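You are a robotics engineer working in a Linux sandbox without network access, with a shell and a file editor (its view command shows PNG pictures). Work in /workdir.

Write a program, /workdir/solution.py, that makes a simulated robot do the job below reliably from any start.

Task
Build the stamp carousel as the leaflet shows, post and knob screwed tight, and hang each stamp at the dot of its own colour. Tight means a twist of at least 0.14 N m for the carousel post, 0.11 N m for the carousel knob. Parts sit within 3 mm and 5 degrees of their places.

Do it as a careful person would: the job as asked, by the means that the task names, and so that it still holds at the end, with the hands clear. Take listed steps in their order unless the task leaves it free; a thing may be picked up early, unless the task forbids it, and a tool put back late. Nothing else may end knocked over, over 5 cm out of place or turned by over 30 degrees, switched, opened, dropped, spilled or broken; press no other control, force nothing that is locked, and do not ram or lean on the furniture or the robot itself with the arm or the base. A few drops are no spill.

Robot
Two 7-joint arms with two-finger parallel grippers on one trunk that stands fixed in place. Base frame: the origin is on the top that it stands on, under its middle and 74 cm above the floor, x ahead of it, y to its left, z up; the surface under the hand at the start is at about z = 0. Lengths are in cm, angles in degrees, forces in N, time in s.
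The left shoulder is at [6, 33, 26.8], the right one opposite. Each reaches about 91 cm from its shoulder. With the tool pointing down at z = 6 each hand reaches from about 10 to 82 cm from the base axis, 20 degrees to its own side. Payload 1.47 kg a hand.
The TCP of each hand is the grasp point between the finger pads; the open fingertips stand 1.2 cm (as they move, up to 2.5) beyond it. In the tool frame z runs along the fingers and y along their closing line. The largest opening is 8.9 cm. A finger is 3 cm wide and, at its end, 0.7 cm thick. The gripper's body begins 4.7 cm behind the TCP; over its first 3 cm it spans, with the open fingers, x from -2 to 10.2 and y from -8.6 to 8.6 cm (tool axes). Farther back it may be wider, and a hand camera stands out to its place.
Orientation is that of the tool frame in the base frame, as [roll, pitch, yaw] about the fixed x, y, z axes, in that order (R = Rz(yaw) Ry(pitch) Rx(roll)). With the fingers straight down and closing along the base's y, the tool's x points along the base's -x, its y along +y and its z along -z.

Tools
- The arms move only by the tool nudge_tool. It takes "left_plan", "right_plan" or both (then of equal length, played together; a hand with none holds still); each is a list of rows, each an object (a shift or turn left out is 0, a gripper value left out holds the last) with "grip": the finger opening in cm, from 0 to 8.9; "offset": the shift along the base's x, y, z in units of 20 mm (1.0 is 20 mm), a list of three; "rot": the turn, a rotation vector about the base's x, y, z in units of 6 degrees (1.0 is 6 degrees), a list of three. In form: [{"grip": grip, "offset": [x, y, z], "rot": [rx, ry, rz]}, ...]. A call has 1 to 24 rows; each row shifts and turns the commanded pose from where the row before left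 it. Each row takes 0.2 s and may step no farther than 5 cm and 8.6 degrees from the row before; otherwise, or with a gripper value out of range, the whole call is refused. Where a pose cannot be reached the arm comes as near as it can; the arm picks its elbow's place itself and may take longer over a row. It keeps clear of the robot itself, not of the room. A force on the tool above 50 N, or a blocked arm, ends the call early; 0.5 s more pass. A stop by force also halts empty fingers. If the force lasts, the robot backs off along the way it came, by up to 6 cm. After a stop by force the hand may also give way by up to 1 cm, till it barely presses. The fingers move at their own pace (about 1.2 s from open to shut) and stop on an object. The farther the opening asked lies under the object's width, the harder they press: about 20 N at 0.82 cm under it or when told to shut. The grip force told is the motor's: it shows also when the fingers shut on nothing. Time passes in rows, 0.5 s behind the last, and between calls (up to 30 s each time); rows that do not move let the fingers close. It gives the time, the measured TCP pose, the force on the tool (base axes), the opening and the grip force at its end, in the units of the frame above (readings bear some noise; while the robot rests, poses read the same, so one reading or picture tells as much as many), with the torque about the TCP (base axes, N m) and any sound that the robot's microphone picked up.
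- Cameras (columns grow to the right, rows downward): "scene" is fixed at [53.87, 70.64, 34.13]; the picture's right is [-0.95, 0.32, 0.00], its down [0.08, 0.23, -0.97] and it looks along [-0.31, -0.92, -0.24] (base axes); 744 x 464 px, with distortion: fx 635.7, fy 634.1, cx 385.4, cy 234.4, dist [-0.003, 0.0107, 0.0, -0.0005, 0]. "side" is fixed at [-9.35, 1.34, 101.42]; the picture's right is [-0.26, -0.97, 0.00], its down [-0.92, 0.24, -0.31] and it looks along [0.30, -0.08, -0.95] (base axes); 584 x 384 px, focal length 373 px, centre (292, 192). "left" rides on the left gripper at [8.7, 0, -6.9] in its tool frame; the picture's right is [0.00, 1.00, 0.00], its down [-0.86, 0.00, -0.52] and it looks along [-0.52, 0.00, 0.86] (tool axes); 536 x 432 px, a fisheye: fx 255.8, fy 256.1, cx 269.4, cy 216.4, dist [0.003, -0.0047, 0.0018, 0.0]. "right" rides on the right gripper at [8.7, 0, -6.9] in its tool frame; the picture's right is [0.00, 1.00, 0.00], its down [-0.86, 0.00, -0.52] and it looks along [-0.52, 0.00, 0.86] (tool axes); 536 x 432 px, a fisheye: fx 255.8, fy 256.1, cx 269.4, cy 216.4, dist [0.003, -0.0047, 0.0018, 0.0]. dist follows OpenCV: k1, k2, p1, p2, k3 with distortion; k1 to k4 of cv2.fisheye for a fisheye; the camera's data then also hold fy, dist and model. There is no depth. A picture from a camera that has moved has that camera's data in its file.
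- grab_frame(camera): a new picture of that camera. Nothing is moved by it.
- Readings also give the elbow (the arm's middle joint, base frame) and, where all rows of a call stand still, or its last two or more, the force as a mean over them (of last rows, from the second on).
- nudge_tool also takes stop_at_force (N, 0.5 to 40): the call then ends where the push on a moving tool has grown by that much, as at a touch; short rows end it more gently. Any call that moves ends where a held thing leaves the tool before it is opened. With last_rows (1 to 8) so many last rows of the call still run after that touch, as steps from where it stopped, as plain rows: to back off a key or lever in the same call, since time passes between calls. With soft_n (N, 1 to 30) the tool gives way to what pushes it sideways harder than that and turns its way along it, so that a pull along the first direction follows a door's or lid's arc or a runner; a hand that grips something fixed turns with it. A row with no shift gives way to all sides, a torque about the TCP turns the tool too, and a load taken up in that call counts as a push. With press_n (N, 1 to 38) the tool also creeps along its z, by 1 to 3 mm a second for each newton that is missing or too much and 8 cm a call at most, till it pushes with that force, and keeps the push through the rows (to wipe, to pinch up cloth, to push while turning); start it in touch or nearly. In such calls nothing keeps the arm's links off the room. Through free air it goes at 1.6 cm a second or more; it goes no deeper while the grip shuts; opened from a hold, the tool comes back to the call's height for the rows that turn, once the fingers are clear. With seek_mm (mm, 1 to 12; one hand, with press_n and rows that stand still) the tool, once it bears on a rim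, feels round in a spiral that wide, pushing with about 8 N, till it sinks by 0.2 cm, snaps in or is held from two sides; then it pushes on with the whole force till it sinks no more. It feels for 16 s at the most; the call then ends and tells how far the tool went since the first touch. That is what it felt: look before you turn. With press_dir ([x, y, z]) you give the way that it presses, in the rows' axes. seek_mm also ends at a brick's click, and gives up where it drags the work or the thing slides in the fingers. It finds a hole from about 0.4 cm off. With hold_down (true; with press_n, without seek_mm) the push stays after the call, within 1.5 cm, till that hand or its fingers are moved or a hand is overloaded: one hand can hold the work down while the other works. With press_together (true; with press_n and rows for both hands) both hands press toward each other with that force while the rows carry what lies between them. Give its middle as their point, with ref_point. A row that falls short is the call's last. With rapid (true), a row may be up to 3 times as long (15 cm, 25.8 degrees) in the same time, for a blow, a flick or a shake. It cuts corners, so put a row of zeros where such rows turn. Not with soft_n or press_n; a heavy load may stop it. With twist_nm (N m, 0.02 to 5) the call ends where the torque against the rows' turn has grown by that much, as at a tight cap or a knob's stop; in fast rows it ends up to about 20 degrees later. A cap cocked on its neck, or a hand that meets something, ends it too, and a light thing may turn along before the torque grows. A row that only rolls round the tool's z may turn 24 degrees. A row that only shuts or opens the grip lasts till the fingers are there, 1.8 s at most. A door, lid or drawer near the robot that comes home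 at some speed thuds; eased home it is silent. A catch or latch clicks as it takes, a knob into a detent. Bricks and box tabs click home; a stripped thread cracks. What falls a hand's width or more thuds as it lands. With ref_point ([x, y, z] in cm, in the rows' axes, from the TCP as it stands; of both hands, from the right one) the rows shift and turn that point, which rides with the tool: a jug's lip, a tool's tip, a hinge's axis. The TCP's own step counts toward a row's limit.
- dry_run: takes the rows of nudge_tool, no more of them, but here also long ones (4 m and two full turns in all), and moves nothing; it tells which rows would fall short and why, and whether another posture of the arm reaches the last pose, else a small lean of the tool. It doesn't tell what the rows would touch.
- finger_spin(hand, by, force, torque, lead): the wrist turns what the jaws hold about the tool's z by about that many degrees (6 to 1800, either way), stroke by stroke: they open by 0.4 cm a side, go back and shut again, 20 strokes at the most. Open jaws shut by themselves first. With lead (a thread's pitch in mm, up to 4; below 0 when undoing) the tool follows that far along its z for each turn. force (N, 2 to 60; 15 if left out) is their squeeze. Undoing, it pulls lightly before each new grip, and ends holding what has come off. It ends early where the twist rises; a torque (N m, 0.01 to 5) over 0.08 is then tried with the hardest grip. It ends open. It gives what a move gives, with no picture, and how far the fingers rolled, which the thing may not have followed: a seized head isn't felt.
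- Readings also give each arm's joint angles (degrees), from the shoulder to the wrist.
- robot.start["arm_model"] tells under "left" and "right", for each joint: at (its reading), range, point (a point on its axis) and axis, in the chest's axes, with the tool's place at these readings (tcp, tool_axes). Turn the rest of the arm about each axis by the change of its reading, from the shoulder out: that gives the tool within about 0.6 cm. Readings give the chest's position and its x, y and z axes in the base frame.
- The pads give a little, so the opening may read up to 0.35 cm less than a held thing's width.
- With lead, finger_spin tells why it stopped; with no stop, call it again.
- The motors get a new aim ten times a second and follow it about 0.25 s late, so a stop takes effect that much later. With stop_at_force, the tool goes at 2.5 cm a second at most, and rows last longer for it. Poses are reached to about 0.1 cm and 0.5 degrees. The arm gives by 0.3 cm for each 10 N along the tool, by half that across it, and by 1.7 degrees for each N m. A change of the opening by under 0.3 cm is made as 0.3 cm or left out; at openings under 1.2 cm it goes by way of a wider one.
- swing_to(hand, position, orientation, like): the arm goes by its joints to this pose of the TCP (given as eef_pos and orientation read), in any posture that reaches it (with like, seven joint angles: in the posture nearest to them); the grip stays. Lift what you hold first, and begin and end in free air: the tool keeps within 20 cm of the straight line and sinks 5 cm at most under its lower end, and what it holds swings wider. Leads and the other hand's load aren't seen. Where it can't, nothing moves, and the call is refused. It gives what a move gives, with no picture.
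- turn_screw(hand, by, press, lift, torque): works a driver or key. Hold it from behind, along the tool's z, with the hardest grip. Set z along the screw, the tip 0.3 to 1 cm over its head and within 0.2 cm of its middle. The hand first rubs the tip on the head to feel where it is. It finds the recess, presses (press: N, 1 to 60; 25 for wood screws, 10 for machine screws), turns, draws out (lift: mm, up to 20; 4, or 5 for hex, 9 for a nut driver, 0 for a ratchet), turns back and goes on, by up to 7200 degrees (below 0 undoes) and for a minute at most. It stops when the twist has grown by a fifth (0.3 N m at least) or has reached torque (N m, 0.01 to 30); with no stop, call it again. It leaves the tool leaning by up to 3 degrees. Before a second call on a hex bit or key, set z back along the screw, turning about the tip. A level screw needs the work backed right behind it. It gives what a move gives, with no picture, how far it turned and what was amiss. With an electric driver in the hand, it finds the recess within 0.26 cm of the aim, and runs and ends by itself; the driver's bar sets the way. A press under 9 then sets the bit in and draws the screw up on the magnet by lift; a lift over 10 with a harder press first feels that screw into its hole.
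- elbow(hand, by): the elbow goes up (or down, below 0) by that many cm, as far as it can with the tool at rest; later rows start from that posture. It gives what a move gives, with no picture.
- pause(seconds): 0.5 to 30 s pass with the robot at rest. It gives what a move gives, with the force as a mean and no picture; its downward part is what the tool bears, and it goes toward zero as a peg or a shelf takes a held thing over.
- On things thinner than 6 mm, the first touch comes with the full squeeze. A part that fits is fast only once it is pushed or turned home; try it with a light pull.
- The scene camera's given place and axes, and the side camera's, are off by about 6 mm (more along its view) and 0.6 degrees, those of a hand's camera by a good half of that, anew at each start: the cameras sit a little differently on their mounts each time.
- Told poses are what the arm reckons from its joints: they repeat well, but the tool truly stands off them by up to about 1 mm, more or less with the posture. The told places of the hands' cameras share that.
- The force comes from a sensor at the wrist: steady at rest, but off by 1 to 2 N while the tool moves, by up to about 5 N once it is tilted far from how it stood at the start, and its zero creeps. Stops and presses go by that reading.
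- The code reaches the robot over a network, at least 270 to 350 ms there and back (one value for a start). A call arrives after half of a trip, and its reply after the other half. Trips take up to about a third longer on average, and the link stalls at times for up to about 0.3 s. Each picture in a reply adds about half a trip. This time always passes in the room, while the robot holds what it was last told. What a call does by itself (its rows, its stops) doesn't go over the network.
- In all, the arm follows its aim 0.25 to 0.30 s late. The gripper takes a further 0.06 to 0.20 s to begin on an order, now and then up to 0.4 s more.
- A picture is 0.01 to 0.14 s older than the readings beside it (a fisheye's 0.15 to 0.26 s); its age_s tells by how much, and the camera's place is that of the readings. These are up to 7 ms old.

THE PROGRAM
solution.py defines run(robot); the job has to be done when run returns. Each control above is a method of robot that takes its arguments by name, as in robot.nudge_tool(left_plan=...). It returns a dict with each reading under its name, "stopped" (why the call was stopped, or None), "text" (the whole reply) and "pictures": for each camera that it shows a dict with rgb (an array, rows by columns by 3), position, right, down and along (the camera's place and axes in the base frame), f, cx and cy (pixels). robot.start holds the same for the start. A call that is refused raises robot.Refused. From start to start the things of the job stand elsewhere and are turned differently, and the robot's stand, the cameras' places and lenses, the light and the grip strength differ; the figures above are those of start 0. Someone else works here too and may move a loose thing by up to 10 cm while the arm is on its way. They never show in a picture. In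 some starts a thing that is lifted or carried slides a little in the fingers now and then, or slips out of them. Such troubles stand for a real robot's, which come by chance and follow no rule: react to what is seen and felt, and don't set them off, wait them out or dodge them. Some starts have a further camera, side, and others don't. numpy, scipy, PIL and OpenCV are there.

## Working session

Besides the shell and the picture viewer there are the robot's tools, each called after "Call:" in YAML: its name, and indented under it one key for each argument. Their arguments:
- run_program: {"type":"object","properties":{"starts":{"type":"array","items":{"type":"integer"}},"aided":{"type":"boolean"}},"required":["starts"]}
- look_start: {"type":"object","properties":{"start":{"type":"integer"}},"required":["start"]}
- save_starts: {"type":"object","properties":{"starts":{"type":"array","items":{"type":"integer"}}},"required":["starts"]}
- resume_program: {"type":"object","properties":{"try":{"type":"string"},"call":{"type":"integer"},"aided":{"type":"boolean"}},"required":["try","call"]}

Start 0 reads:
clock: 0.0
left_eef_pos: [46.21, -0.22, 28.54]
left_orientation: [179.9, -0.1, 179.9]
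left_contact_force: [0.0, 0.0, 0.0]
left_moment: [0.0, 0.0, 0.0]
left_finger_gap: 8.89
left_finger_force: 0.1
left_joint angles: [26.9, 8.7, 13.8, 97.1, -2.2, 74.5, -139.0]
left_elbow: [13.9, 27.6, 55.01]
right_eef_pos: [40.27, -43.82, 30.19]
right_orientation: [-180.0, -0.1, 180.0]
right_contact_force: [0.0, 0.0, 0.0]
right_moment: [0.0, 0.0, 0.0]
right_finger_gap: 8.89
right_finger_force: 0.0
right_joint angles: [-56.4, -28.0, 31.3, 127.0, 14.5, 77.9, 148.6]
right_elbow: [2.8, -23.31, 54.81]
chest position: [0.01, 0.0, 26.81]
chest axes: [[1.0, 0.0002, 0.0], [-0.0002, 1.0, 0.0], [0.0, 0.0, 1.0]]
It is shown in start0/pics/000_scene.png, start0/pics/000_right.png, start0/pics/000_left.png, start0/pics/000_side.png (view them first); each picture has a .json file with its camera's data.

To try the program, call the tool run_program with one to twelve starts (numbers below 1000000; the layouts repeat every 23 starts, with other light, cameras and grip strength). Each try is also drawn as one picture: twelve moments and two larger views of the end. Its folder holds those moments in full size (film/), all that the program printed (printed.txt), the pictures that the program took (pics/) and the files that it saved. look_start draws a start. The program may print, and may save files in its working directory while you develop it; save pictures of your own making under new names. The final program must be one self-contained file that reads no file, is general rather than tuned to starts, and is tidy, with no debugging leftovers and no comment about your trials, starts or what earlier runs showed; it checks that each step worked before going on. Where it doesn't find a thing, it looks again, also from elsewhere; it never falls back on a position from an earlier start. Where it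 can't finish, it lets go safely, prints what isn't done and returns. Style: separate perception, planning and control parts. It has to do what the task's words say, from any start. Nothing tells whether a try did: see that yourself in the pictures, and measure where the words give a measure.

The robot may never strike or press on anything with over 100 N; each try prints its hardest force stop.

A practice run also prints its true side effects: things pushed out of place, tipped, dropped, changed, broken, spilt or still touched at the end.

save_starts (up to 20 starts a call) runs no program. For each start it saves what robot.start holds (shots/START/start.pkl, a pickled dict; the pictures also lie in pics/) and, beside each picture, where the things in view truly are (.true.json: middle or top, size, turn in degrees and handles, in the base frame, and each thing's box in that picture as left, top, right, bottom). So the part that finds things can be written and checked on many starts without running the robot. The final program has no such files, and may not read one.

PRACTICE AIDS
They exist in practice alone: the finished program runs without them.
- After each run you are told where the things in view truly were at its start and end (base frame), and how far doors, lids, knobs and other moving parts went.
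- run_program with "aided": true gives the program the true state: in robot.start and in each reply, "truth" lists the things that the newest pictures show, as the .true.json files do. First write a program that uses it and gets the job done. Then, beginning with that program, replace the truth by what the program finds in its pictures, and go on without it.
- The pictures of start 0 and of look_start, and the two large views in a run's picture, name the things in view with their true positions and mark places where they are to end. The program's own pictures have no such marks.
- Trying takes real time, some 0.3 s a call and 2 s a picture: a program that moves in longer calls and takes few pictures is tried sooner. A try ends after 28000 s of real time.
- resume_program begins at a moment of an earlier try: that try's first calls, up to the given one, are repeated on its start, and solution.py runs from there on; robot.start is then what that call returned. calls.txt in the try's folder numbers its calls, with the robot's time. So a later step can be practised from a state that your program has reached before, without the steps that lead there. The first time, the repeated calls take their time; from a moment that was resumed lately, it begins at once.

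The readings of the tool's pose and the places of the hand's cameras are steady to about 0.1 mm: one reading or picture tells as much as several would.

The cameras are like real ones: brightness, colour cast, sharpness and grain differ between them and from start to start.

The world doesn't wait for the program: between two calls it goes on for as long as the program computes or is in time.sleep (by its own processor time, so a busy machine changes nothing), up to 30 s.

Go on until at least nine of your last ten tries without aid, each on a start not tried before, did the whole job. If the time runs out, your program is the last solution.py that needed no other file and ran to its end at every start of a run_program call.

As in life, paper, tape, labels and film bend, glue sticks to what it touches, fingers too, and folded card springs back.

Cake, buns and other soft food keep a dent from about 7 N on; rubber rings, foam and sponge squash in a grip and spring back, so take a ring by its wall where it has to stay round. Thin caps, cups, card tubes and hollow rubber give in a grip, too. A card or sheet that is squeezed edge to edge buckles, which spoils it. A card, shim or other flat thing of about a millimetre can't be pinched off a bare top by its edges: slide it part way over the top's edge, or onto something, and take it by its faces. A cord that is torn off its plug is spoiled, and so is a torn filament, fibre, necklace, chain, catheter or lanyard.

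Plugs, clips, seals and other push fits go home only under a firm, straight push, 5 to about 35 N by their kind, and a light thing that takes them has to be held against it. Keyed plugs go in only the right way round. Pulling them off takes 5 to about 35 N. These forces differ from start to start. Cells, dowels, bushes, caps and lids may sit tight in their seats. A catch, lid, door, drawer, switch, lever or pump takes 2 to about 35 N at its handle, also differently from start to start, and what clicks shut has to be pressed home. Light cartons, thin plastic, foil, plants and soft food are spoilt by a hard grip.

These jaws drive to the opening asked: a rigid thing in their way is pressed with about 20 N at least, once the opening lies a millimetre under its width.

```bash
cd /workdir; ls -laR . | head -50; for f in start0/pics/*.json; do echo $f; cat $f; echo; done; nproc; python3 -V
```

```text
.:
total 16
drwxr-xr-x  4 agent agent 4096 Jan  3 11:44 .
drwxr-xr-x 22 root  root  4096 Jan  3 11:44 ..
drwxr-xr-x  2 agent agent 4096 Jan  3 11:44 pics
drwxr-xr-x  3 agent agent 4096 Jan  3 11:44 start0

./pics:
total 8
drwxr-xr-x 2 agent agent 4096 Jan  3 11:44 .
drwxr-xr-x 4 agent agent 4096 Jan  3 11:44 ..

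./start0:
total 12
drwxr-xr-x 3 agent agent 4096 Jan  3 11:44 .
drwxr-xr-x 4 agent agent 4096 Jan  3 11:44 ..
drwxr-xr-x 2 agent agent 4096 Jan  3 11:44 pics

./start0/pics:
total 1520
drwxr-xr-x 2 agent agent   4096 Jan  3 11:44 .
drwxr-xr-x 3 agent agent   4096 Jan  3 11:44 ..
-rw-r--r-- 1 agent agent    262 Jan  1  1970 000_left.json
-rw-r--r-- 1 agent agent 329027 Jan  1  1970 000_left.png
-rw-r--r-- 1 agent agent    265 Jan  1  1970 000_right.json
-rw-r--r-- 1 agent agent 357971 Jan  1  1970 000_right.png
-rw-r--r-- 1 agent agent    270 Jan  1  1970 000_scene.json
-rw-r--r-- 1 agent agent 472767 Jan  1  1970 000_scene.png
-rw-r--r-- 1 agent agent    196 Jan  1  1970 000_side.json
-rw-r--r-- 1 agent agent 364154 Jan  1  1970 000_side.png
start0/pics/000_left.json
{"position": [37.56, -0.29, 35.63], "right": [0.0027, 1.0, 0.0019], "down": [0.857, -0.0032, 0.5152], "along": [0.5152, 0.0003, -0.857], "f": 255.8, "cx": 269.4, "cy": 216.4, "fy": 256.1, "dist": [0.003, -0.0047, 0.0018, 0.0], "model": "fisheye", "age_s": 0.204}
start0/pics/000_right.json
{"position": [31.53, -43.81, 37.08], "right": [0.0001, 1.0, 0.0011], "down": [0.8569, -0.0007, 0.5155], "along": [0.5155, 0.0009, -0.8569], "f": 255.8, "cx": 269.4, "cy": 216.4, "fy": 256.1, "dist": [0.003, -0.0047, 0.0018, 0.0], "model": "fisheye", "age_s": 0.189}
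start0/pics/000_scene.json
{"position": [53.87, 70.64, 34.13], "right": [-0.9474, 0.3201, 0.0], "down": [0.0776, 0.2296, -0.9702], "along": [-0.3106, -0.9191, -0.2423], "f": 635.7, "cx": 385.4, "cy": 234.4, "fy": 634.1, "dist": [-0.003, 0.0107, 0.0, -0.0005, 0], "model": "radial", "age_s": 0.052}
start0/pics/000_side.json
{"position": [-9.35, 1.34, 101.42], "right": [-0.2569, -0.9664, 0.0], "down": [-0.9178, 0.2439, -0.3134], "along": [0.3029, -0.0805, -0.9496], "f": 372.8, "cx": 292.0, "cy": 192.0, "age_s": 0.051}
2
Python 3.13.15
```

View /workdir/start0/pics/000_scene.png

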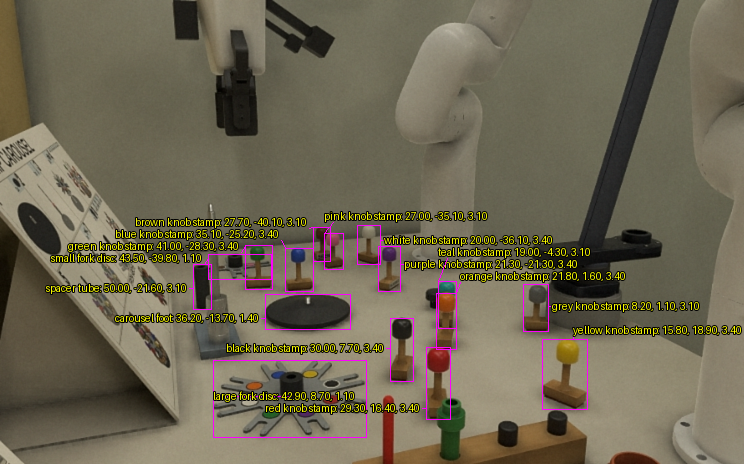

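View /workdir/start0/pics/000_right.png

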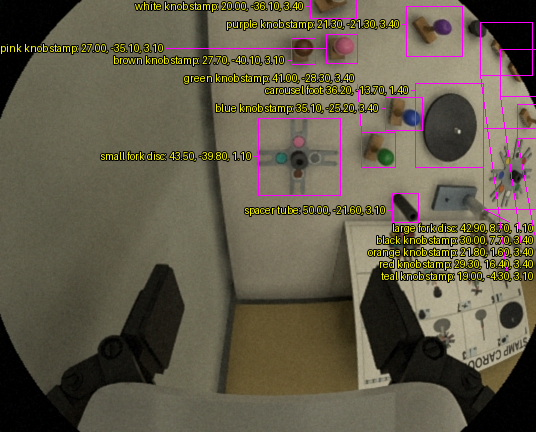

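View /workdir/start0/pics/000_left.png

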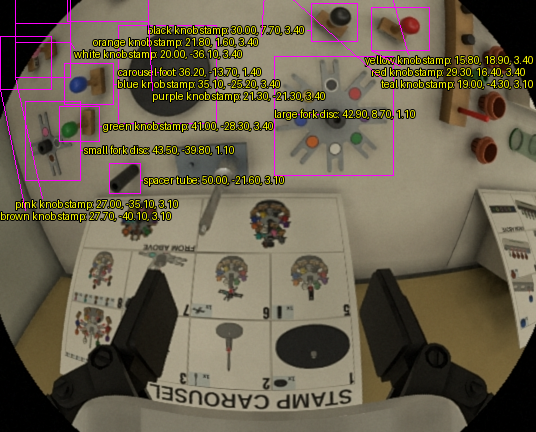

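View /workdir/start0/pics/000_side.png

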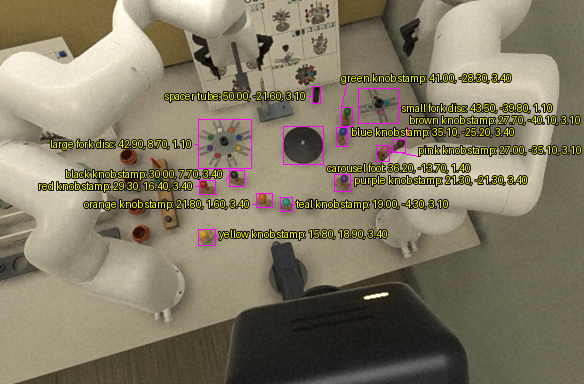

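Call:
save_starts:
  starts: [0,1,2,3,4,5,6,7,8,9,10,11,12,13,14,15,16,17,18,19]

```text
shots/0: start.pkl, pics/000_scene.true.json, pics/000_right.true.json, pics/000_left.true.json, pics/000_side.true.json
shots/1: start.pkl, pics/000_scene.true.json, pics/000_right.true.json, pics/000_left.true.json, pics/000_side.true.json
shots/2: start.pkl, pics/000_scene.true.json, pics/000_right.true.json, pics/000_left.true.json, pics/000_side.true.json
shots/3: start.pkl, pics/000_scene.true.json, pics/000_right.true.json, pics/000_left.true.json, pics/000_side.true.json
shots/4: start.pkl, pics/000_scene.true.json, pics/000_right.true.json, pics/000_left.true.json, pics/000_side.true.json
shots/5: start.pkl, pics/000_scene.true.json, pics/000_right.true.json, pics/000_left.true.json, pics/000_side.true.json
shots/6: start.pkl, pics/000_scene.true.json, pics/000_right.true.json, pics/000_left.true.json, pics/000_side.true.json
shots/7: start.pkl, pics/000_scene.true.json, pics/000_right.true.json, pics/000_left.true.json, pics/000_side.true.json
shots/8: start.pkl, pics/000_scene.true.json, pics/000_right.true.json, pics/000_left.true.json, pics/000_side.true.json
shots/9: start.pkl, pics/000_scene.true.json, pics/000_right.true.json, pics/000_left.true.json, pics/000_side.true.json
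shots/10: start.pkl, pics/000_scene.true.json, pics/000_right.true.json, pics/000_left.true.json, pics/000_side.true.json
shots/11: start.pkl, pics/000_scene.true.json, pics/000_right.true.json, pics/000_left.true.json, pics/000_side.true.json
shots/12: start.pkl, pics/000_scene.true.json, pics/000_right.true.json, pics/000_left.true.json, pics/000_side.true.json
shots/13: start.pkl, pics/000_scene.true.json, pics/000_right.true.json, pics/000_left.true.json, pics/000_side.true.json
shots/14: start.pkl, pics/000_scene.true.json, pics/000_right.true.json, pics/000_left.true.json, pics/000_side.true.json
shots/15: start.pkl, pics/000_scene.true.json, pics/000_right.true.json, pics/000_left.true.json, pics/000_side.true.json
shots/16: start.pkl, pics/000_scene.true.json, pics/000_right.true.json, pics/000_left.true.json, pics/000_side.true.json
shots/17: start.pkl, pics/000_scene.true.json, pics/000_right.true.json, pics/000_left.true.json, pics/000_side.true.json
shots/18: start.pkl, pics/000_scene.true.json, pics/000_right.true.json, pics/000_left.true.json, pics/000_side.true.json
shots/19: start.pkl, pics/000_scene.true.json, pics/000_right.true.json, pics/000_left.true.json, pics/000_side.true.json
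```

Call:
save_starts:
  starts: [20,21,22]

```text
shots/20: start.pkl, pics/000_scene.true.json, pics/000_right.true.json, pics/000_left.true.json, pics/000_side.true.json
shots/21: start.pkl, pics/000_scene.true.json, pics/000_right.true.json, pics/000_left.true.json, pics/000_side.true.json
shots/22: start.pkl, pics/000_scene.true.json, pics/000_right.true.json, pics/000_left.true.json, pics/000_side.true.json
```

```bash
cd /workdir; ls -R shots/0; cat shots/0/pics/000_side.true.json; echo; python3 -c "
import pickle
d=pickle.load(open('shots/0/start.pkl','rb'))
for k,v in d.items():
    if k=='pictures':
        for c,p in v.items(): print(c,{a:(b if a!='rgb' else b.shape) for a,b in p.items()})
    else: print(k,repr(v))
"
```

```text
shots/0:
pics
start.pkl

shots/0/pics:
000_left.json
000_left.png
000_left.true.json
000_right.json
000_right.png
000_right.true.json
000_scene.json
000_scene.png
000_scene.true.json
000_side.json
000_side.png
000_side.true.json
{"time_s": 0.0, "things": [{"name": "carousel foot", "centre": [36.2, -13.7, 1.4], "size": [12.0, 12.0, 2.8], "yaw": -167.0, "tilt": 0, "foot_top_z": [0.0, 2.8], "box": [283, 126, 323, 164]}, {"name": "spacer tube", "centre": [50.0, -21.6, 3.1], "size": [2.1, 2.1, 6.2], "yaw": 51.0, "tilt": 0, "foot_top_z": [0.0, 6.2], "box": [312, 86, 320, 103]}, {"name": "large fork disc", "centre": [42.9, 8.7, 1.1], "size": [16.2, 16.2, 2.2], "yaw": -83.0, "tilt": 0, "foot_top_z": [0.0, 2.2], "box": [198, 119, 251, 168]}, {"name": "black knob stamp", "centre": [30.0, 7.7, 3.4], "size": [4.0, 2.3, 6.7], "yaw": 59.0, "tilt": 0, "foot_top_z": [0.0, 6.7], "box": [229, 170, 244, 186]}, {"name": "yellow knob stamp", "centre": [15.8, 18.9, 3.4], "size": [4.0, 2.3, 6.7], "yaw": -64.0, "tilt": 0, "foot_top_z": [0.0, 6.7], "box":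 [198, 229, 215, 245]}, {"name": "blue knob stamp", "centre": [35.1, -25.2, 3.4], "size": [4.0, 2.3, 6.7], "yaw": -2.0, "tilt": 0, "foot_top_z": [0.0, 6.7], "box": [336, 127, 347, 146]}, {"name": "orange knob stamp", "centre": [21.8, 1.6, 3.4], "size": [4.0, 2.3, 6.7], "yaw": -119.0, "tilt": 0, "foot_top_z": [0.0, 6.7], "box": [256, 193, 272, 207]}, {"name": "white knob stamp", "centre": [20.0, -36.1, 3.4], "size": [4.0, 2.3, 6.7], "yaw": -61.0, "tilt": 0, "foot_top_z": [0.0, 6.7]}, {"name": "green knob stamp", "centre": [41.0, -28.3, 3.4], "size": [4.0, 2.3, 6.7], "yaw": -12.0, "tilt": 0, "foot_top_z": [0.0, 6.7], "box": [341, 107, 352, 126]}, {"name": "purple knob stamp", "centre": [21.3, -21.3, 3.4], "size": [4.0, 2.3, 6.7], "yaw": -135.0, "tilt": 0, "foot_top_z": [0.0, 6.7], "box": [334, 174, 350, 191]}, {"name": "red knob stamp", "centre": [29.3, 16.4, 3.4], "size": [4.0, 2.3, 6.7], "yaw": 70.0, "tilt": 0, "foot_top_z": [0.0, 6.7], "box": [199, 180, 215, 194]}, {"name": "small fork disc", "centre": [43.5, -39.8, 1.1], "size": [12.2, 12.2, 2.2], "yaw": -89.0, "tilt": 0, "foot_top_z": [0.0, 2.2], "box": [358, 88, 398, 123]}, {"name": "pink knob stamp", "centre": [27.0, -35.1, 3.1], "size": [3.0, 2.3, 6.1], "yaw": 7.0, "tilt": 0, "foot_top_z": [0.0, 6.1], "box": [376, 145, 389, 161]}, {"name": "teal knob stamp", "centre": [19.0, -4.3, 3.1], "size": [3.0, 2.3, 6.1], "yaw": 63.0, "tilt": 0, "foot_top_z": [0.0, 6.1], "box": [280, 197, 292, 211]}, {"name": "brown knob stamp", "centre": [27.7, -40.1, 3.1], "size": [3.0, 2.3, 6.1], "yaw": -174.0, "tilt": 0, "foot_top_z": [0.0, 6.1], "box": [392, 139, 405, 152]}, {"name": "grey knob stamp", "centre": [8.2, 1.1, 3.1], "size": [3.0, 2.3, 6.1], "yaw": -20.0, "tilt": 0, "foot_top_z": [0.0, 6.1]}]}
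stopped None
text 'clock: 0.0\nleft_eef_pos: [46.21, -0.22, 28.54]\nleft_orientation: [179.9, -0.1, 179.9]\nleft_contact_force: [0.0, 0.0, 0.0]\nleft_moment: [0.0, 0.0, 0.0]\nleft_finger_gap: 8.89\nleft_finger_force: 0.1\nleft_joint angles: [26.9, 8.7, 13.8, 97.1, -2.2, 74.5, -139.0]\nleft_elbow: [13.9, 27.6, 55.01]\nright_eef_pos: [40.27, -43.82, 30.19]\nright_orientation: [-180.0, -0.1, 180.0]\nright_contact_force: [0.0, 0.0, 0.0]\nright_moment: [0.0, 0.0, 0.0]\nright_finger_gap: 8.89\nright_finger_force: 0.0\nright_joint angles: [-56.4, -28.0, 31.3, 127.0, 14.5, 77.9, 148.6]\nright_elbow: [2.8, -23.31, 54.81]\nchest position: [0.01, 0.0, 26.81]\nchest axes: [[1.0, 0.0002, 0.0], [-0.0002, 1.0, 0.0], [0.0, 0.0, 1.0]]'
clock 0.0
left_eef_pos [46.21, -0.22, 28.54]
left_orientation [179.9, -0.1, 179.9]
left_contact_force [0.0, 0.0, 0.0]
left_moment [0.0, 0.0, 0.0]
left_finger_gap 8.89
left_finger_force 0.1
left_joint angles [26.9, 8.7, 13.8, 97.1, -2.2, 74.5, -139.0]
left_elbow [13.9, 27.6, 55.01]
right_eef_pos [40.27, -43.82, 30.19]
right_orientation [-180.0, -0.1, 180.0]
right_contact_force [0.0, 0.0, 0.0]
right_moment [0.0, 0.0, 0.0]
right_finger_gap 8.89
right_finger_force 0.0
right_joint angles [-56.4, -28.0, 31.3, 127.0, 14.5, 77.9, 148.6]
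right_elbow [2.8, -23.31, 54.81]
chest position [0.01, 0.0, 26.81]
chest axes [[1.0, 0.0002, 0.0], [-0.0002, 1.0, 0.0], [0.0, 0.0, 1.0]]
scene {'position': array([53.87, 70.64, 34.13]), 'right': array([-0.9474,  0.3201,  0.    ]), 'down': array([ 0.0776,  0.2296, -0.9702]), 'along': array([-0.3106, -0.9191, -0.2423]), 'f': 635.7, 'cx': 385.4, 'cy': 234.4, 'fy': 634.1, 'dist': array([-0.003 ,  0.0107,  0.    , -0.0005,  0.    ]), 'model': 'radial', 'age_s': 0.052, 'rgb': (464, 744, 3)}
right {'position': array([ 31.53, -43.81,  37.08]), 'right': array([1.0e-04, 1.0e+00, 1.1e-03]), 'down': array([ 8.569e-01, -7.000e-04,  5.155e-01]), 'along': array([ 0.5155,  0.0009, -0.8569]), 'f': 255.8, 'cx': 269.4, 'cy': 216.4, 'fy': 256.1, 'dist': array([ 0.003 , -0.0047,  0.0018,  0.    ]), 'model': 'fisheye', 'age_s': 0.189, 'rgb': (432, 536, 3)}
left {'position': array([37.56, -0.29, 35.63]), 'right': array([0.0027, 1.    , 0.0019]), 'down': array([ 0.857 , -0.0032,  0.5152]), 'along': array([ 5.152e-01,  3.000e-04, -8.570e-01]), 'f': 255.8, 'cx': 269.4, 'cy': 216.4, 'fy': 256.1, 'dist': array([ 0.003 , -0.0047,  0.0018,  0.    ]), 'model': 'fisheye', 'age_s': 0.204, 'rgb': (432, 536, 3)}
side {'position': array([ -9.35,   1.34, 101.42]), 'right': array([-0.2569, -0.9664,  0.    ]), 'down': array([-0.9178,  0.2439, -0.3134]), 'along': array([ 0.3029, -0.0805, -0.9496]), 'f': 372.8, 'cx': 292.0, 'cy': 192.0, 'age_s': 0.051, 'rgb': (384, 584, 3)}
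arm_model {'left': {'at': [26.94, 8.74, 13.78, 97.09, -2.19, 74.52, -138.96], 'range': [[-175.0, 175.0], [-116.0, 118.0], [-175.0, 175.0], [-3.0, 181.0], [-175.0, 175.0], [-95.0, 178.0], [-175.0, 175.0]], 'point': [[6.0, 33.0, 0.0], [6.0, 33.0, 0.0], [9.97, 30.98, 28.96], [13.9, 27.58, 28.19], [40.5, 4.72, 26.45], [40.5, 4.72, 26.45], [46.21, -0.26, 16.74]], 'axis': [[0.0, 0.0, -1.0], [0.4531, 0.8915, 0.0], [-0.1355, 0.0689, -0.9884], [0.65, 0.7591, -0.0362], [-0.7253, 0.6339, 0.2686], [0.6582, 0.7529, 0.0006], [0.0009, -0.0016, 1.0]], 'slides': [False, False, False, False, False, False, False], 'tcp': [46.2, -0.24, 1.76], 'tool_axes': [[-1.0, 0.002, 0.0009], [0.002, 1.0, 0.0016], [-0.0009, 0.0016, -1.0]]}, 'right': {'at': [-56.41, -28.05, 31.29, 127.05, 14.47, 77.89, 148.65], 'range': [[-175.0, 175.0], [-116.0, 118.0], [-175.0, 175.0], [-3.0, 181.0], [-175.0, 175.0], [-95.0, 178.0], [-175.0, 175.0]], 'point': [[6.0, -33.0, 0.0], [6.0, -33.0, 0.0], [-1.62, -21.52, 25.86], [2.84, -23.31, 27.97], [33.8, -39.89, 28.08], [33.8, -39.89, 28.08], [40.28, -43.83, 18.37]], 'axis': [[0.0, 0.0, 1.0], [0.8331, 0.5532, 0.0], [-0.2601, 0.3917, 0.8826], [0.4584, 0.8546, -0.2442], [0.835, -0.5082, -0.211], [0.5199, 0.8542, 0.0002], [-0.001, 0.0008, -1.0]], 'slides': [False, False, False, False, False, False, False], 'tcp': [40.27, -43.82, 3.39], 'tool_axes': [[-1.0, -0.0004, 0.001], [-0.0004, 1.0, 0.0008], [-0.001, 0.0008, -1.0]]}}
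```

```bash
cd /workdir; mkdir -p dev v; cat > dev/sheet.py <<'E'
import pickle,cv2,numpy as np,sys
def load(s): return pickle.load(open(f'shots/{s}/start.pkl','rb'))
if __name__=='__main__':
    for s in range(23):
        d=load(s); print(s,list(d['pictures']),d['left_eef_pos'],d['right_eef_pos'],d['left_orientation'],d['chest position'], d['pictures']['scene']['position'])
    d=load(0)
    for c in d['pictures']:
        cv2.imwrite(f'v/s0_{c}.png',cv2.resize(d['pictures'][c]['rgb'][...,::-1],None,fx=2.5,fy=2.5,interpolation=cv2.INTER_CUBIC))
E
python3 dev/sheet.py; python3 -c "
import json,glob
for s in range(23):
    T={}
    for f in glob.glob(f'shots/{s}/pics/*.true.json'):
        for t in json.load(open(f))['things']: T[t['name']]=t
    print('==',s,len(T))
    for n,t in T.items(): print('   ',n,t['centre'],t['size'],t['yaw'],t['tilt'],t['foot_top_z'],{k:v for k,v in t.items() if k not in('name','centre','size','yaw','tilt','foot_top_z','box')} or '')
" > dev/truths.txt; head -120 dev/truths.txt
```

```text
0 ['scene', 'right', 'left', 'side'] [46.21, -0.22, 28.54] [40.27, -43.82, 30.19] [179.9, -0.1, 179.9] [0.01, 0.0, 26.81] [53.87 70.64 34.13]
1 ['scene', 'right', 'left', 'side'] [44.52, 12.7, 29.12] [34.46, -18.63, 24.49] [180.0, 0.0, -180.0] [-0.01, 0.01, 26.8] [29.66 83.09 30.51]
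2 ['scene', 'right', 'left', 'side'] [38.21, 8.61, 34.68] [32.41, -21.98, 26.53] [-180.0, 0.0, -180.0] [-0.01, -0.01, 26.79] [52.56 66.22 43.5 ]
3 ['scene', 'right', 'left', 'side'] [46.23, -2.38, 29.18] [39.16, -50.74, 33.03] [180.0, 0.0, -180.0] [-0.01, 0.01, 26.8] [30.83 57.84 49.42]
4 ['scene', 'right', 'left', 'side'] [46.19, -2.74, 28.95] [36.16, -45.54, 34.85] [-180.0, 0.0, 180.0] [0.01, -0.02, 26.81] [30.67 55.56 41.61]
5 ['scene', 'right', 'left', 'side'] [46.24, -2.26, 33.47] [35.81, -36.23, 34.28] [-180.0, 0.0, -180.0] [0.01, -0.01, 26.8] [35.28 98.84 56.11]
6 ['scene', 'right', 'left', 'side'] [43.56, 15.64, 24.71] [43.39, -33.02, 24.76] [179.9, 0.0, -180.0] [0.0, -0.0, 26.8] [38.48 76.72 33.2 ]
7 ['scene', 'right', 'left', 'side'] [45.43, -8.92, 26.96] [36.71, -50.18, 34.79] [180.0, 0.0, -180.0] [-0.02, -0.01, 26.8] [59.12 49.69 44.51]
8 ['scene', 'right', 'left', 'side'] [46.3, 0.16, 31.05] [47.78, -45.42, 26.71] [180.0, 0.0, 180.0] [0.01, -0.0, 26.8] [28.38 67.92 46.62]
9 ['scene', 'right', 'left', 'side'] [38.64, 6.38, 32.19] [38.72, -31.86, 24.09] [-180.0, 0.1, 179.9] [0.02, 0.01, 26.8] [51.07 73.26 45.81]
10 ['scene', 'right', 'left', 'side'] [45.1, 10.52, 27.9] [33.94, -19.52, 25.14] [-180.0, 0.0, 180.0] [-0.01, 0.01, 26.81] [51.18 68.75 49.66]
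11 ['scene', 'right', 'left', 'side'] [38.37, -7.71, 31.75] [6.6, -62.37, 24.59] [179.9, -0.1, 180.0] [0.02, 0.01, 26.8] [54.39 48.   42.4 ]
12 ['scene', 'right', 'left', 'side'] [38.7, -6.49, 29.36] [25.43, -38.67, 28.02] [-179.9, 0.1, -180.0] [-0.01, -0.02, 26.81] [ 46.35 103.8   54.8 ]
13 ['scene', 'right', 'left', 'side'] [45.59, -8.06, 25.33] [39.58, -47.38, 23.94] [180.0, 0.0, 179.9] [0.02, -0.0, 26.8] [ 40.57 102.28  36.81]
14 ['scene', 'right', 'left', 'side'] [46.08, -4.02, 24.34] [6.59, -62.38, 25.33] [180.0, 0.0, 179.9] [0.0, -0.01, 26.8] [38.31 51.28 41.86]
15 ['scene', 'right', 'left', 'side'] [46.13, -3.88, 21.79] [6.87, -73.05, 29.93] [-180.0, 0.0, 180.0] [0.02, 0.0, 26.8] [-11.13  -5.21  78.83]
16 ['scene', 'right', 'left', 'side'] [46.26, -0.91, 31.71] [41.93, -50.09, 29.14] [-180.0, 0.0, -180.0] [-0.0, 0.02, 26.8] [49.82 46.78 48.87]
17 ['scene', 'right', 'left', 'side'] [45.69, -7.37, 25.88] [33.65, -49.08, 31.86] [180.0, 0.0, -180.0] [-0.01, 0.01, 26.8] [42.94 96.52 57.8 ]
18 ['scene', 'right', 'left', 'side'] [38.25, 8.17, 31.61] [41.14, -21.17, 30.49] [179.7, -0.1, 180.0] [-0.01, 0.02, 26.81] [22.65 87.4  48.27]
19 ['scene', 'right', 'left', 'side'] [38.78, -5.66, 33.98] [15.25, -60.87, 31.28] [-180.0, 0.0, -180.0] [-0.01, 0.01, 26.78] [30.91 53.87 42.87]
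20 ['scene', 'right', 'left', 'side'] [38.73, -5.77, 33.15] [6.61, -62.34, 32.5] [-179.9, 0.0, 180.0] [-0.01, -0.01, 26.82] [54.31 78.42 65.33]
21 ['scene', 'right', 'left', 'side'] [39.03, -3.26, 33.58] [6.87, -73.05, 34.1] [-180.0, 0.0, -179.9] [0.02, -0.0, 26.8] [32.48 51.95 36.91]
22 ['scene', 'right', 'left', 'side'] [38.97, -3.8, 28.04] [38.11, -40.56, 28.42] [-180.0, 0.0, 179.9] [-0.01, 0.0, 26.79] [-9.85 -1.98 78.19]
== 0 16
    carousel foot [36.2, -13.7, 1.4] [12.0, 12.0, 2.8] -167.0 0 [0.0, 2.8] 
    spacer tube [50.0, -21.6, 3.1] [2.1, 2.1, 6.2] 51.0 0 [0.0, 6.2] 
    large fork disc [42.9, 8.7, 1.1] [16.2, 16.2, 2.2] -83.0 0 [0.0, 2.2] 
    black knob stamp [30.0, 7.7, 3.4] [4.0, 2.3, 6.7] 59.0 0 [0.0, 6.7] 
    yellow knob stamp [15.8, 18.9, 3.4] [4.0, 2.3, 6.7] -64.0 0 [0.0, 6.7] 
    blue knob stamp [35.1, -25.2, 3.4] [4.0, 2.3, 6.7] -2.0 0 [0.0, 6.7] 
    orange knob stamp [21.8, 1.6, 3.4] [4.0, 2.3, 6.7] -119.0 0 [0.0, 6.7] 
    white knob stamp [20.0, -36.1, 3.4] [4.0, 2.3, 6.7] -61.0 0 [0.0, 6.7] 
    green knob stamp [41.0, -28.3, 3.4] [4.0, 2.3, 6.7] -12.0 0 [0.0, 6.7] 
    purple knob stamp [21.3, -21.3, 3.4] [4.0, 2.3, 6.7] -135.0 0 [0.0, 6.7] 
    red knob stamp [29.3, 16.4, 3.4] [4.0, 2.3, 6.7] 70.0 0 [0.0, 6.7] 
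    small fork disc [43.5, -39.8, 1.1] [12.2, 12.2, 2.2] -89.0 0 [0.0, 2.2] 
    pink knob stamp [27.0, -35.1, 3.1] [3.0, 2.3, 6.1] 7.0 0 [0.0, 6.1] 
    teal knob stamp [19.0, -4.3, 3.1] [3.0, 2.3, 6.1] 63.0 0 [0.0, 6.1] 
    brown knob stamp [27.7, -40.1, 3.1] [3.0, 2.3, 6.1] -174.0 0 [0.0, 6.1] 
    grey knob stamp [8.2, 1.1, 3.1] [3.0, 2.3, 6.1] -20.0 0 [0.0, 6.1] 
== 1 16
    carousel foot [31.1, -3.7, 1.4] [12.0, 12.0, 2.8] -89.0 0 [0.0, 2.8] 
    spacer tube [43.9, -8.7, 3.1] [2.1, 2.1, 6.2] 58.0 0 [0.0, 6.2] 
    large fork disc [40.5, 18.0, 1.1] [16.2, 16.2, 2.2] -93.0 0 [0.0, 2.2] 
    black knob stamp [27.9, 16.6, 3.4] [4.0, 2.3, 6.7] -80.0 0 [0.0, 6.7] 
    yellow knob stamp [16.9, 21.1, 3.4] [4.0, 2.3, 6.7] 117.0 0 [0.0, 6.7] 
    blue knob stamp [23.1, -15.9, 3.4] [4.0, 2.3, 6.7] -93.0 0 [0.0, 6.7] 
    orange knob stamp [14.7, -3.5, 3.4] [4.0, 2.3, 6.7] -25.0 0 [0.0, 6.7] 
    white knob stamp [6.5, -22.9, 3.4] [4.0, 2.3, 6.7] 131.0 0 [0.0, 6.7] 
    green knob stamp [29.0, -14.3, 3.4] [4.0, 2.3, 6.7] -79.0 0 [0.0, 6.7] 
    purple knob stamp [15.1, -10.8, 3.4] [4.0, 2.3, 6.7] -44.0 0 [0.0, 6.7] 
    red knob stamp [22.6, 24.9, 3.4] [4.0, 2.3, 6.7] 76.0 0 [0.0, 6.7] 
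    small fork disc [44.6, -22.7, 1.1] [12.2, 12.2, 2.2] 94.0 0 [0.0, 2.2] 
    pink knob stamp [32.8, -20.5, 3.1] [3.0, 2.3, 6.1] 123.0 0 [0.0, 6.1] 
    teal knob stamp [17.6, 4.1, 3.1] [3.0, 2.3, 6.1] -54.0 0 [0.0, 6.1] 
    brown knob stamp [21.8, -29.2, 3.1] [3.0, 2.3, 6.1] -129.0 0 [0.0, 6.1] 
    grey knob stamp [9.7, 9.6, 3.1] [3.0, 2.3, 6.1] -51.0 0 [0.0, 6.1] 
== 2 16
    carousel foot [32.8, -4.4, 1.4] [12.0, 12.0, 2.8] -90.0 0 [0.0, 2.8] 
    spacer tube [14.2, -14.6, 3.1] [2.1, 2.1, 6.2] 59.0 0 [0.0, 6.2] 
    large fork disc [40.4, 12.7, 1.1] [16.2, 16.2, 2.2] -93.0 0 [0.0, 2.2] 
    black knob stamp [25.2, 15.8, 3.4] [4.0, 2.3, 6.7] 174.0 0 [0.0, 6.7] 
    yellow knob stamp [18.9, 18.3, 3.4] [4.0, 2.3, 6.7] -107.0 0 [0.0, 6.7] 
    blue knob stamp [27.5, -17.7, 3.4] [4.0, 2.3, 6.7] 95.0 0 [0.0, 6.7] 
    orange knob stamp [8.9, 10.4, 3.4] [4.0, 2.3, 6.7] -27.0 0 [0.0, 6.7] 
    white knob stamp [25.5, -36.7, 3.4] [4.0, 2.3, 6.7] 162.0 0 [0.0, 6.7] 
    green knob stamp [19.8, -11.9, 3.4] [4.0, 2.3, 6.7] -61.0 0 [0.0, 6.7] 
    purple knob stamp [6.4, -13.9, 3.4] [4.0, 2.3, 6.7] -131.0 0 [0.0, 6.7] 
    red knob stamp [25.3, 22.7, 3.4] [4.0, 2.3, 6.7] -116.0 0 [0.0, 6.7] 
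    small fork disc [38.8, -21.9, 1.1] [12.2, 12.2, 2.2] -92.0 0 [0.0, 2.2] 
    pink knob stamp [18.7, -25.4, 3.1] [3.0, 2.3, 6.1] -69.0 0 [0.0, 6.1] 
    teal knob stamp [27.1, 9.6, 3.1] [3.0, 2.3, 6.1] -121.0 0 [0.0, 6.1] 
    brown knob stamp [33.9, -33.5, 3.1] [3.0, 2.3, 6.1] -78.0 0 [0.0, 6.1] 
    grey knob stamp [5.2, 16.1, 3.1] [3.0, 2.3, 6.1] -159.0 0 [0.0, 6.1] 
== 3 16
    carousel foot [33.7, -24.8, 1.4] [12.0, 12.0, 2.8] -95.0 0 [0.0, 2.8] 
    spacer tube [45.3, -28.1, 4.3] [2.1, 2.1, 6.2] -122.0 0 [1.2, 7.4] 
    large fork disc [43.4, -5.6, 1.1] [16.2, 16.2, 2.2] -91.0 0 [0.0, 2.2] 
    black knob stamp [26.1, -4.4, 3.4] [4.0, 2.3, 6.7] -16.0 0 [0.0, 6.7] 
    yellow knob stamp [14.4, 3.9, 3.4] [4.0, 2.3, 6.7] 28.0 0 [0.0, 6.7] 
    blue knob stamp [28.8, -35.9, 3.4] [4.0, 2.3, 6.7] -87.0 0 [0.0, 6.7] 
    orange knob stamp [17.3, -18.9, 3.4] [4.0, 2.3, 6.7] 129.0 0 [0.0, 6.7] 
    white knob stamp [4.8, -45.2, 3.4] [4.0, 2.3, 6.7] -10.0 0 [0.0, 6.7] 
    green knob stamp [21.2, -42.9, 3.4] [4.0, 2.3, 6.7] -76.0 0 [0.0, 6.7] 
    purple knob stamp [21.1, -35.4, 3.4] [4.0, 2.3, 6.7] 32.0 0 [0.0, 6.7] 
    red knob stamp [23.7, 5.3, 3.4] [4.0, 2.3, 6.7] 114.0 0 [0.0, 6.7] 
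    small fork disc [44.3, -42.2, 1.1] [12.2, 12.2, 2.2] -111.0 0 [0.0, 2.2] 
    pink knob stamp [24.1, -54.0, 3.1] [3.0, 2.3, 6.1] 72.0 0 [0.0, 6.1] 
    teal knob stamp [26.7, -14.1, 3.1] [3.0, 2.3, 6.1] -103.0 0 [0.0, 6.1] 
    brown knob stamp [29.0, -43.3, 3.1] [3.0, 2.3, 6.1] 55.0 0 [0.0, 6.1] 
    grey knob stamp [8.6, -20.7, 3.1] [3.0, 2.3, 6.1] 148.0 0 [0.0, 6.1] 
== 4 16
    carousel foot [36.6, -21.4, 1.4] [12.0, 12.0, 2.8] 12.0 0 [0.0, 2.8] 
    spacer tube [17.5, -31.2, 3.1] [2.1, 2.1, 6.2] 65.0 0 [0.0, 6.2] 
    large fork disc [38.7, -0.2, 1.1] [16.2, 16.2, 2.2] 179.0 0 [0.0, 2.2] 
    black knob stamp [26.5, -1.7, 3.4] [4.0, 2.3, 6.7] -72.0 0 [0.0, 6.7] 
    yellow knob stamp [13.8, -0.6, 3.4] [4.0, 2.3, 6.7] 74.0 0 [0.0, 6.7] 
    blue knob stamp [26.9, -37.8, 3.4] [4.0, 2.3, 6.7] -27.0 0 [0.0, 6.7] 
    orange knob stamp [9.5, -13.8, 3.4] [4.0, 2.3, 6.7] 153.0 0 [0.0, 6.7] 
    white knob stamp [27.5, -57.3, 3.4] [4.0, 2.3, 6.7] -77.0 0 [0.0, 6.7] 
    green knob stamp [28.9, -44.1, 3.4] [4.0, 2.3, 6.7] 163.0 0 [0.0, 6.7] 
    purple knob stamp [15.2, -41.3, 3.4] [4.0, 2.3, 6.7] -72.0 0 [0.0, 6.7] 
    red knob stamp [24.4, 4.7, 3.4] [4.0, 2.3, 6.7] -111.0 0 [0.0, 6.7] 
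    small fork disc [43.7, -36.9, 1.1] [12.2, 12.2, 2.2] -92.0 0 [0.0, 2.2] 
    pink knob stamp [26.9, -49.5, 3.1] [3.0, 2.3, 6.1] -10.0 0 [0.0, 6.1] 
    teal knob stamp [19.2, -13.9, 3.1] [3.0, 2.3, 6.1] 159.0 0 [0.0, 6.1] 
    brown knob stamp [42.0, -50.2, 3.1] [3.0, 2.3, 6.1] -92.0 0 [0.0, 6.1] 
    grey knob stamp [24.6, -10.5, 3.1] [3.0, 2.3, 6.1] 115.0 0 [0.0, 6.1] 
== 5 16
    carousel foot [35.4, -10.0, 1.4] [12.0, 12.0, 2.8] -102.0 0 [0.0, 2.8] 
    spacer tube [46.0, -33.9, 3.1] [2.1, 2.1, 6.2] -142.0 0 [0.0, 6.2] 
    large fork disc [41.8, 10.8, 1.1] [16.2, 16.2, 2.2] -95.0 0 [0.0, 2.2] 
    black knob stamp [18.0, 3.6, 3.4] [4.0, 2.3, 6.7] 9.0 0 [0.0, 6.7] 
    yellow knob stamp [25.4, 11.1, 3.4] [4.0, 2.3, 6.7] -150.0 0 [0.0, 6.7] 
    blue knob stamp [22.7, -9.8, 3.4] [4.0, 2.3, 6.7] -77.0 0 [0.0, 6.7] 
    orange knob stamp [24.2, 0.9, 3.4] [4.0, 2.3, 6.7] 177.0 0 [0.0, 6.7] 
    white knob stamp [28.1, -44.0, 3.4] [4.0, 2.3, 6.7] -156.0 0 [0.0, 6.7] 
    green knob stamp [29.6, -27.6, 3.4] [4.0, 2.3, 6.7] -94.0 0 [0.0, 6.7] 
    purple knob stamp [22.2, -23.6, 3.4] [4.0, 2.3, 6.7] -21.0 0 [0.0, 6.7] 
    red knob stamp [19.2, 20.5, 3.4] [4.0, 2.3, 6.7] 53.0 0 [0.0, 6.7] 
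    small fork disc [41.4, -24.8, 1.1] [12.2, 12.2, 2.2] -90.0 0 [0.0, 2.2] 
    pink knob stamp [28.6, -34.1, 3.1] [3.0, 2.3, 6.1] -178.0 0 [0.0, 6.1] 
    teal knob stamp [19.6, -4.3, 3.1] [3.0, 2.3, 6.1] -16.0 0 [0.0, 6.1] 
    brown knob stamp [22.5, -39.6, 3.1] [3.0, 2.3, 6.1] -86.0 0 [0.0, 6.1] 
    grey knob stamp [12.4, 7.1, 3.1] [3.0, 2.3, 6.1] 162.0 0 [0.0, 6.1] 
== 6 16
    carousel foot [25.7, -4.2, 1.4] [12.0, 12.0, 2.8] -70.0 0 [0.0, 2.8] 
    spacer tube [38.3, 1.0, 3.1] [2.1, 2.1, 6.2] -80.0 0 [0.0, 6.2] 
    large fork disc [36.9, 16.8, 1.1] [16.2, 16.2, 2.2] 3.0 0 [0.0, 2.2] 
    black knob stamp [19.8, 8.0, 3.4] [4.0, 2.3, 6.7] -85.0 0 [0.0, 6.7] 
    yellow knob stamp [8.6, 17.7, 3.4] [4.0, 2.3, 6.7] 81.0 0 [0.0, 6.7] 
    blue knob stamp [24.0, -17.1, 3.4] [4.0, 2.3, 6.7] 37.0 0 [0.0, 6.7] 
    orange knob stamp [10.9, 6.1, 3.4] [4.0, 2.3, 6.7] -47.0 0 [0.0, 6.7] 
    white knob stamp [26.6, -39.6, 3.4] [4.0, 2.3, 6.7] -179.0 0 [0.0, 6.7] 
    green knob stamp [39.2, -11.5, 3.4] [4.0, 2.3, 6.7] -100.0 0 [0.0, 6.7] 
    purple knob stamp [8.6, -13.1, 3.4] [4.0, 2.3, 6.7] -140.0 0 [0.0, 6.7] 
    red knob stamp [16.5, 22.8, 3.4] [4.0, 2.3, 6.7] 92.0 0 [0.0, 6.7] 
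    small fork disc [43.1, -24.2, 1.1] [12.2, 12.2, 2.2] -36.0 0 [0.0, 2.2] 
    pink knob stamp [27.7, -25.3, 3.1] [3.0, 2.3, 6.1] -120.0 0 [0.0, 6.1] 
    teal knob stamp [25.4, 7.4, 3.1] [3.0, 2.3, 6.1] -88.0 0 [0.0, 6.1] 
    brown knob stamp [13.7, -27.8, 3.1] [3.0, 2.3, 6.1] -85.0 0 [0.0, 6.1] 
    grey knob stamp [16.4, 17.1, 3.1] [3.0, 2.3, 6.1] -113.0 0 [0.0, 6.1] 
== 7 16
```

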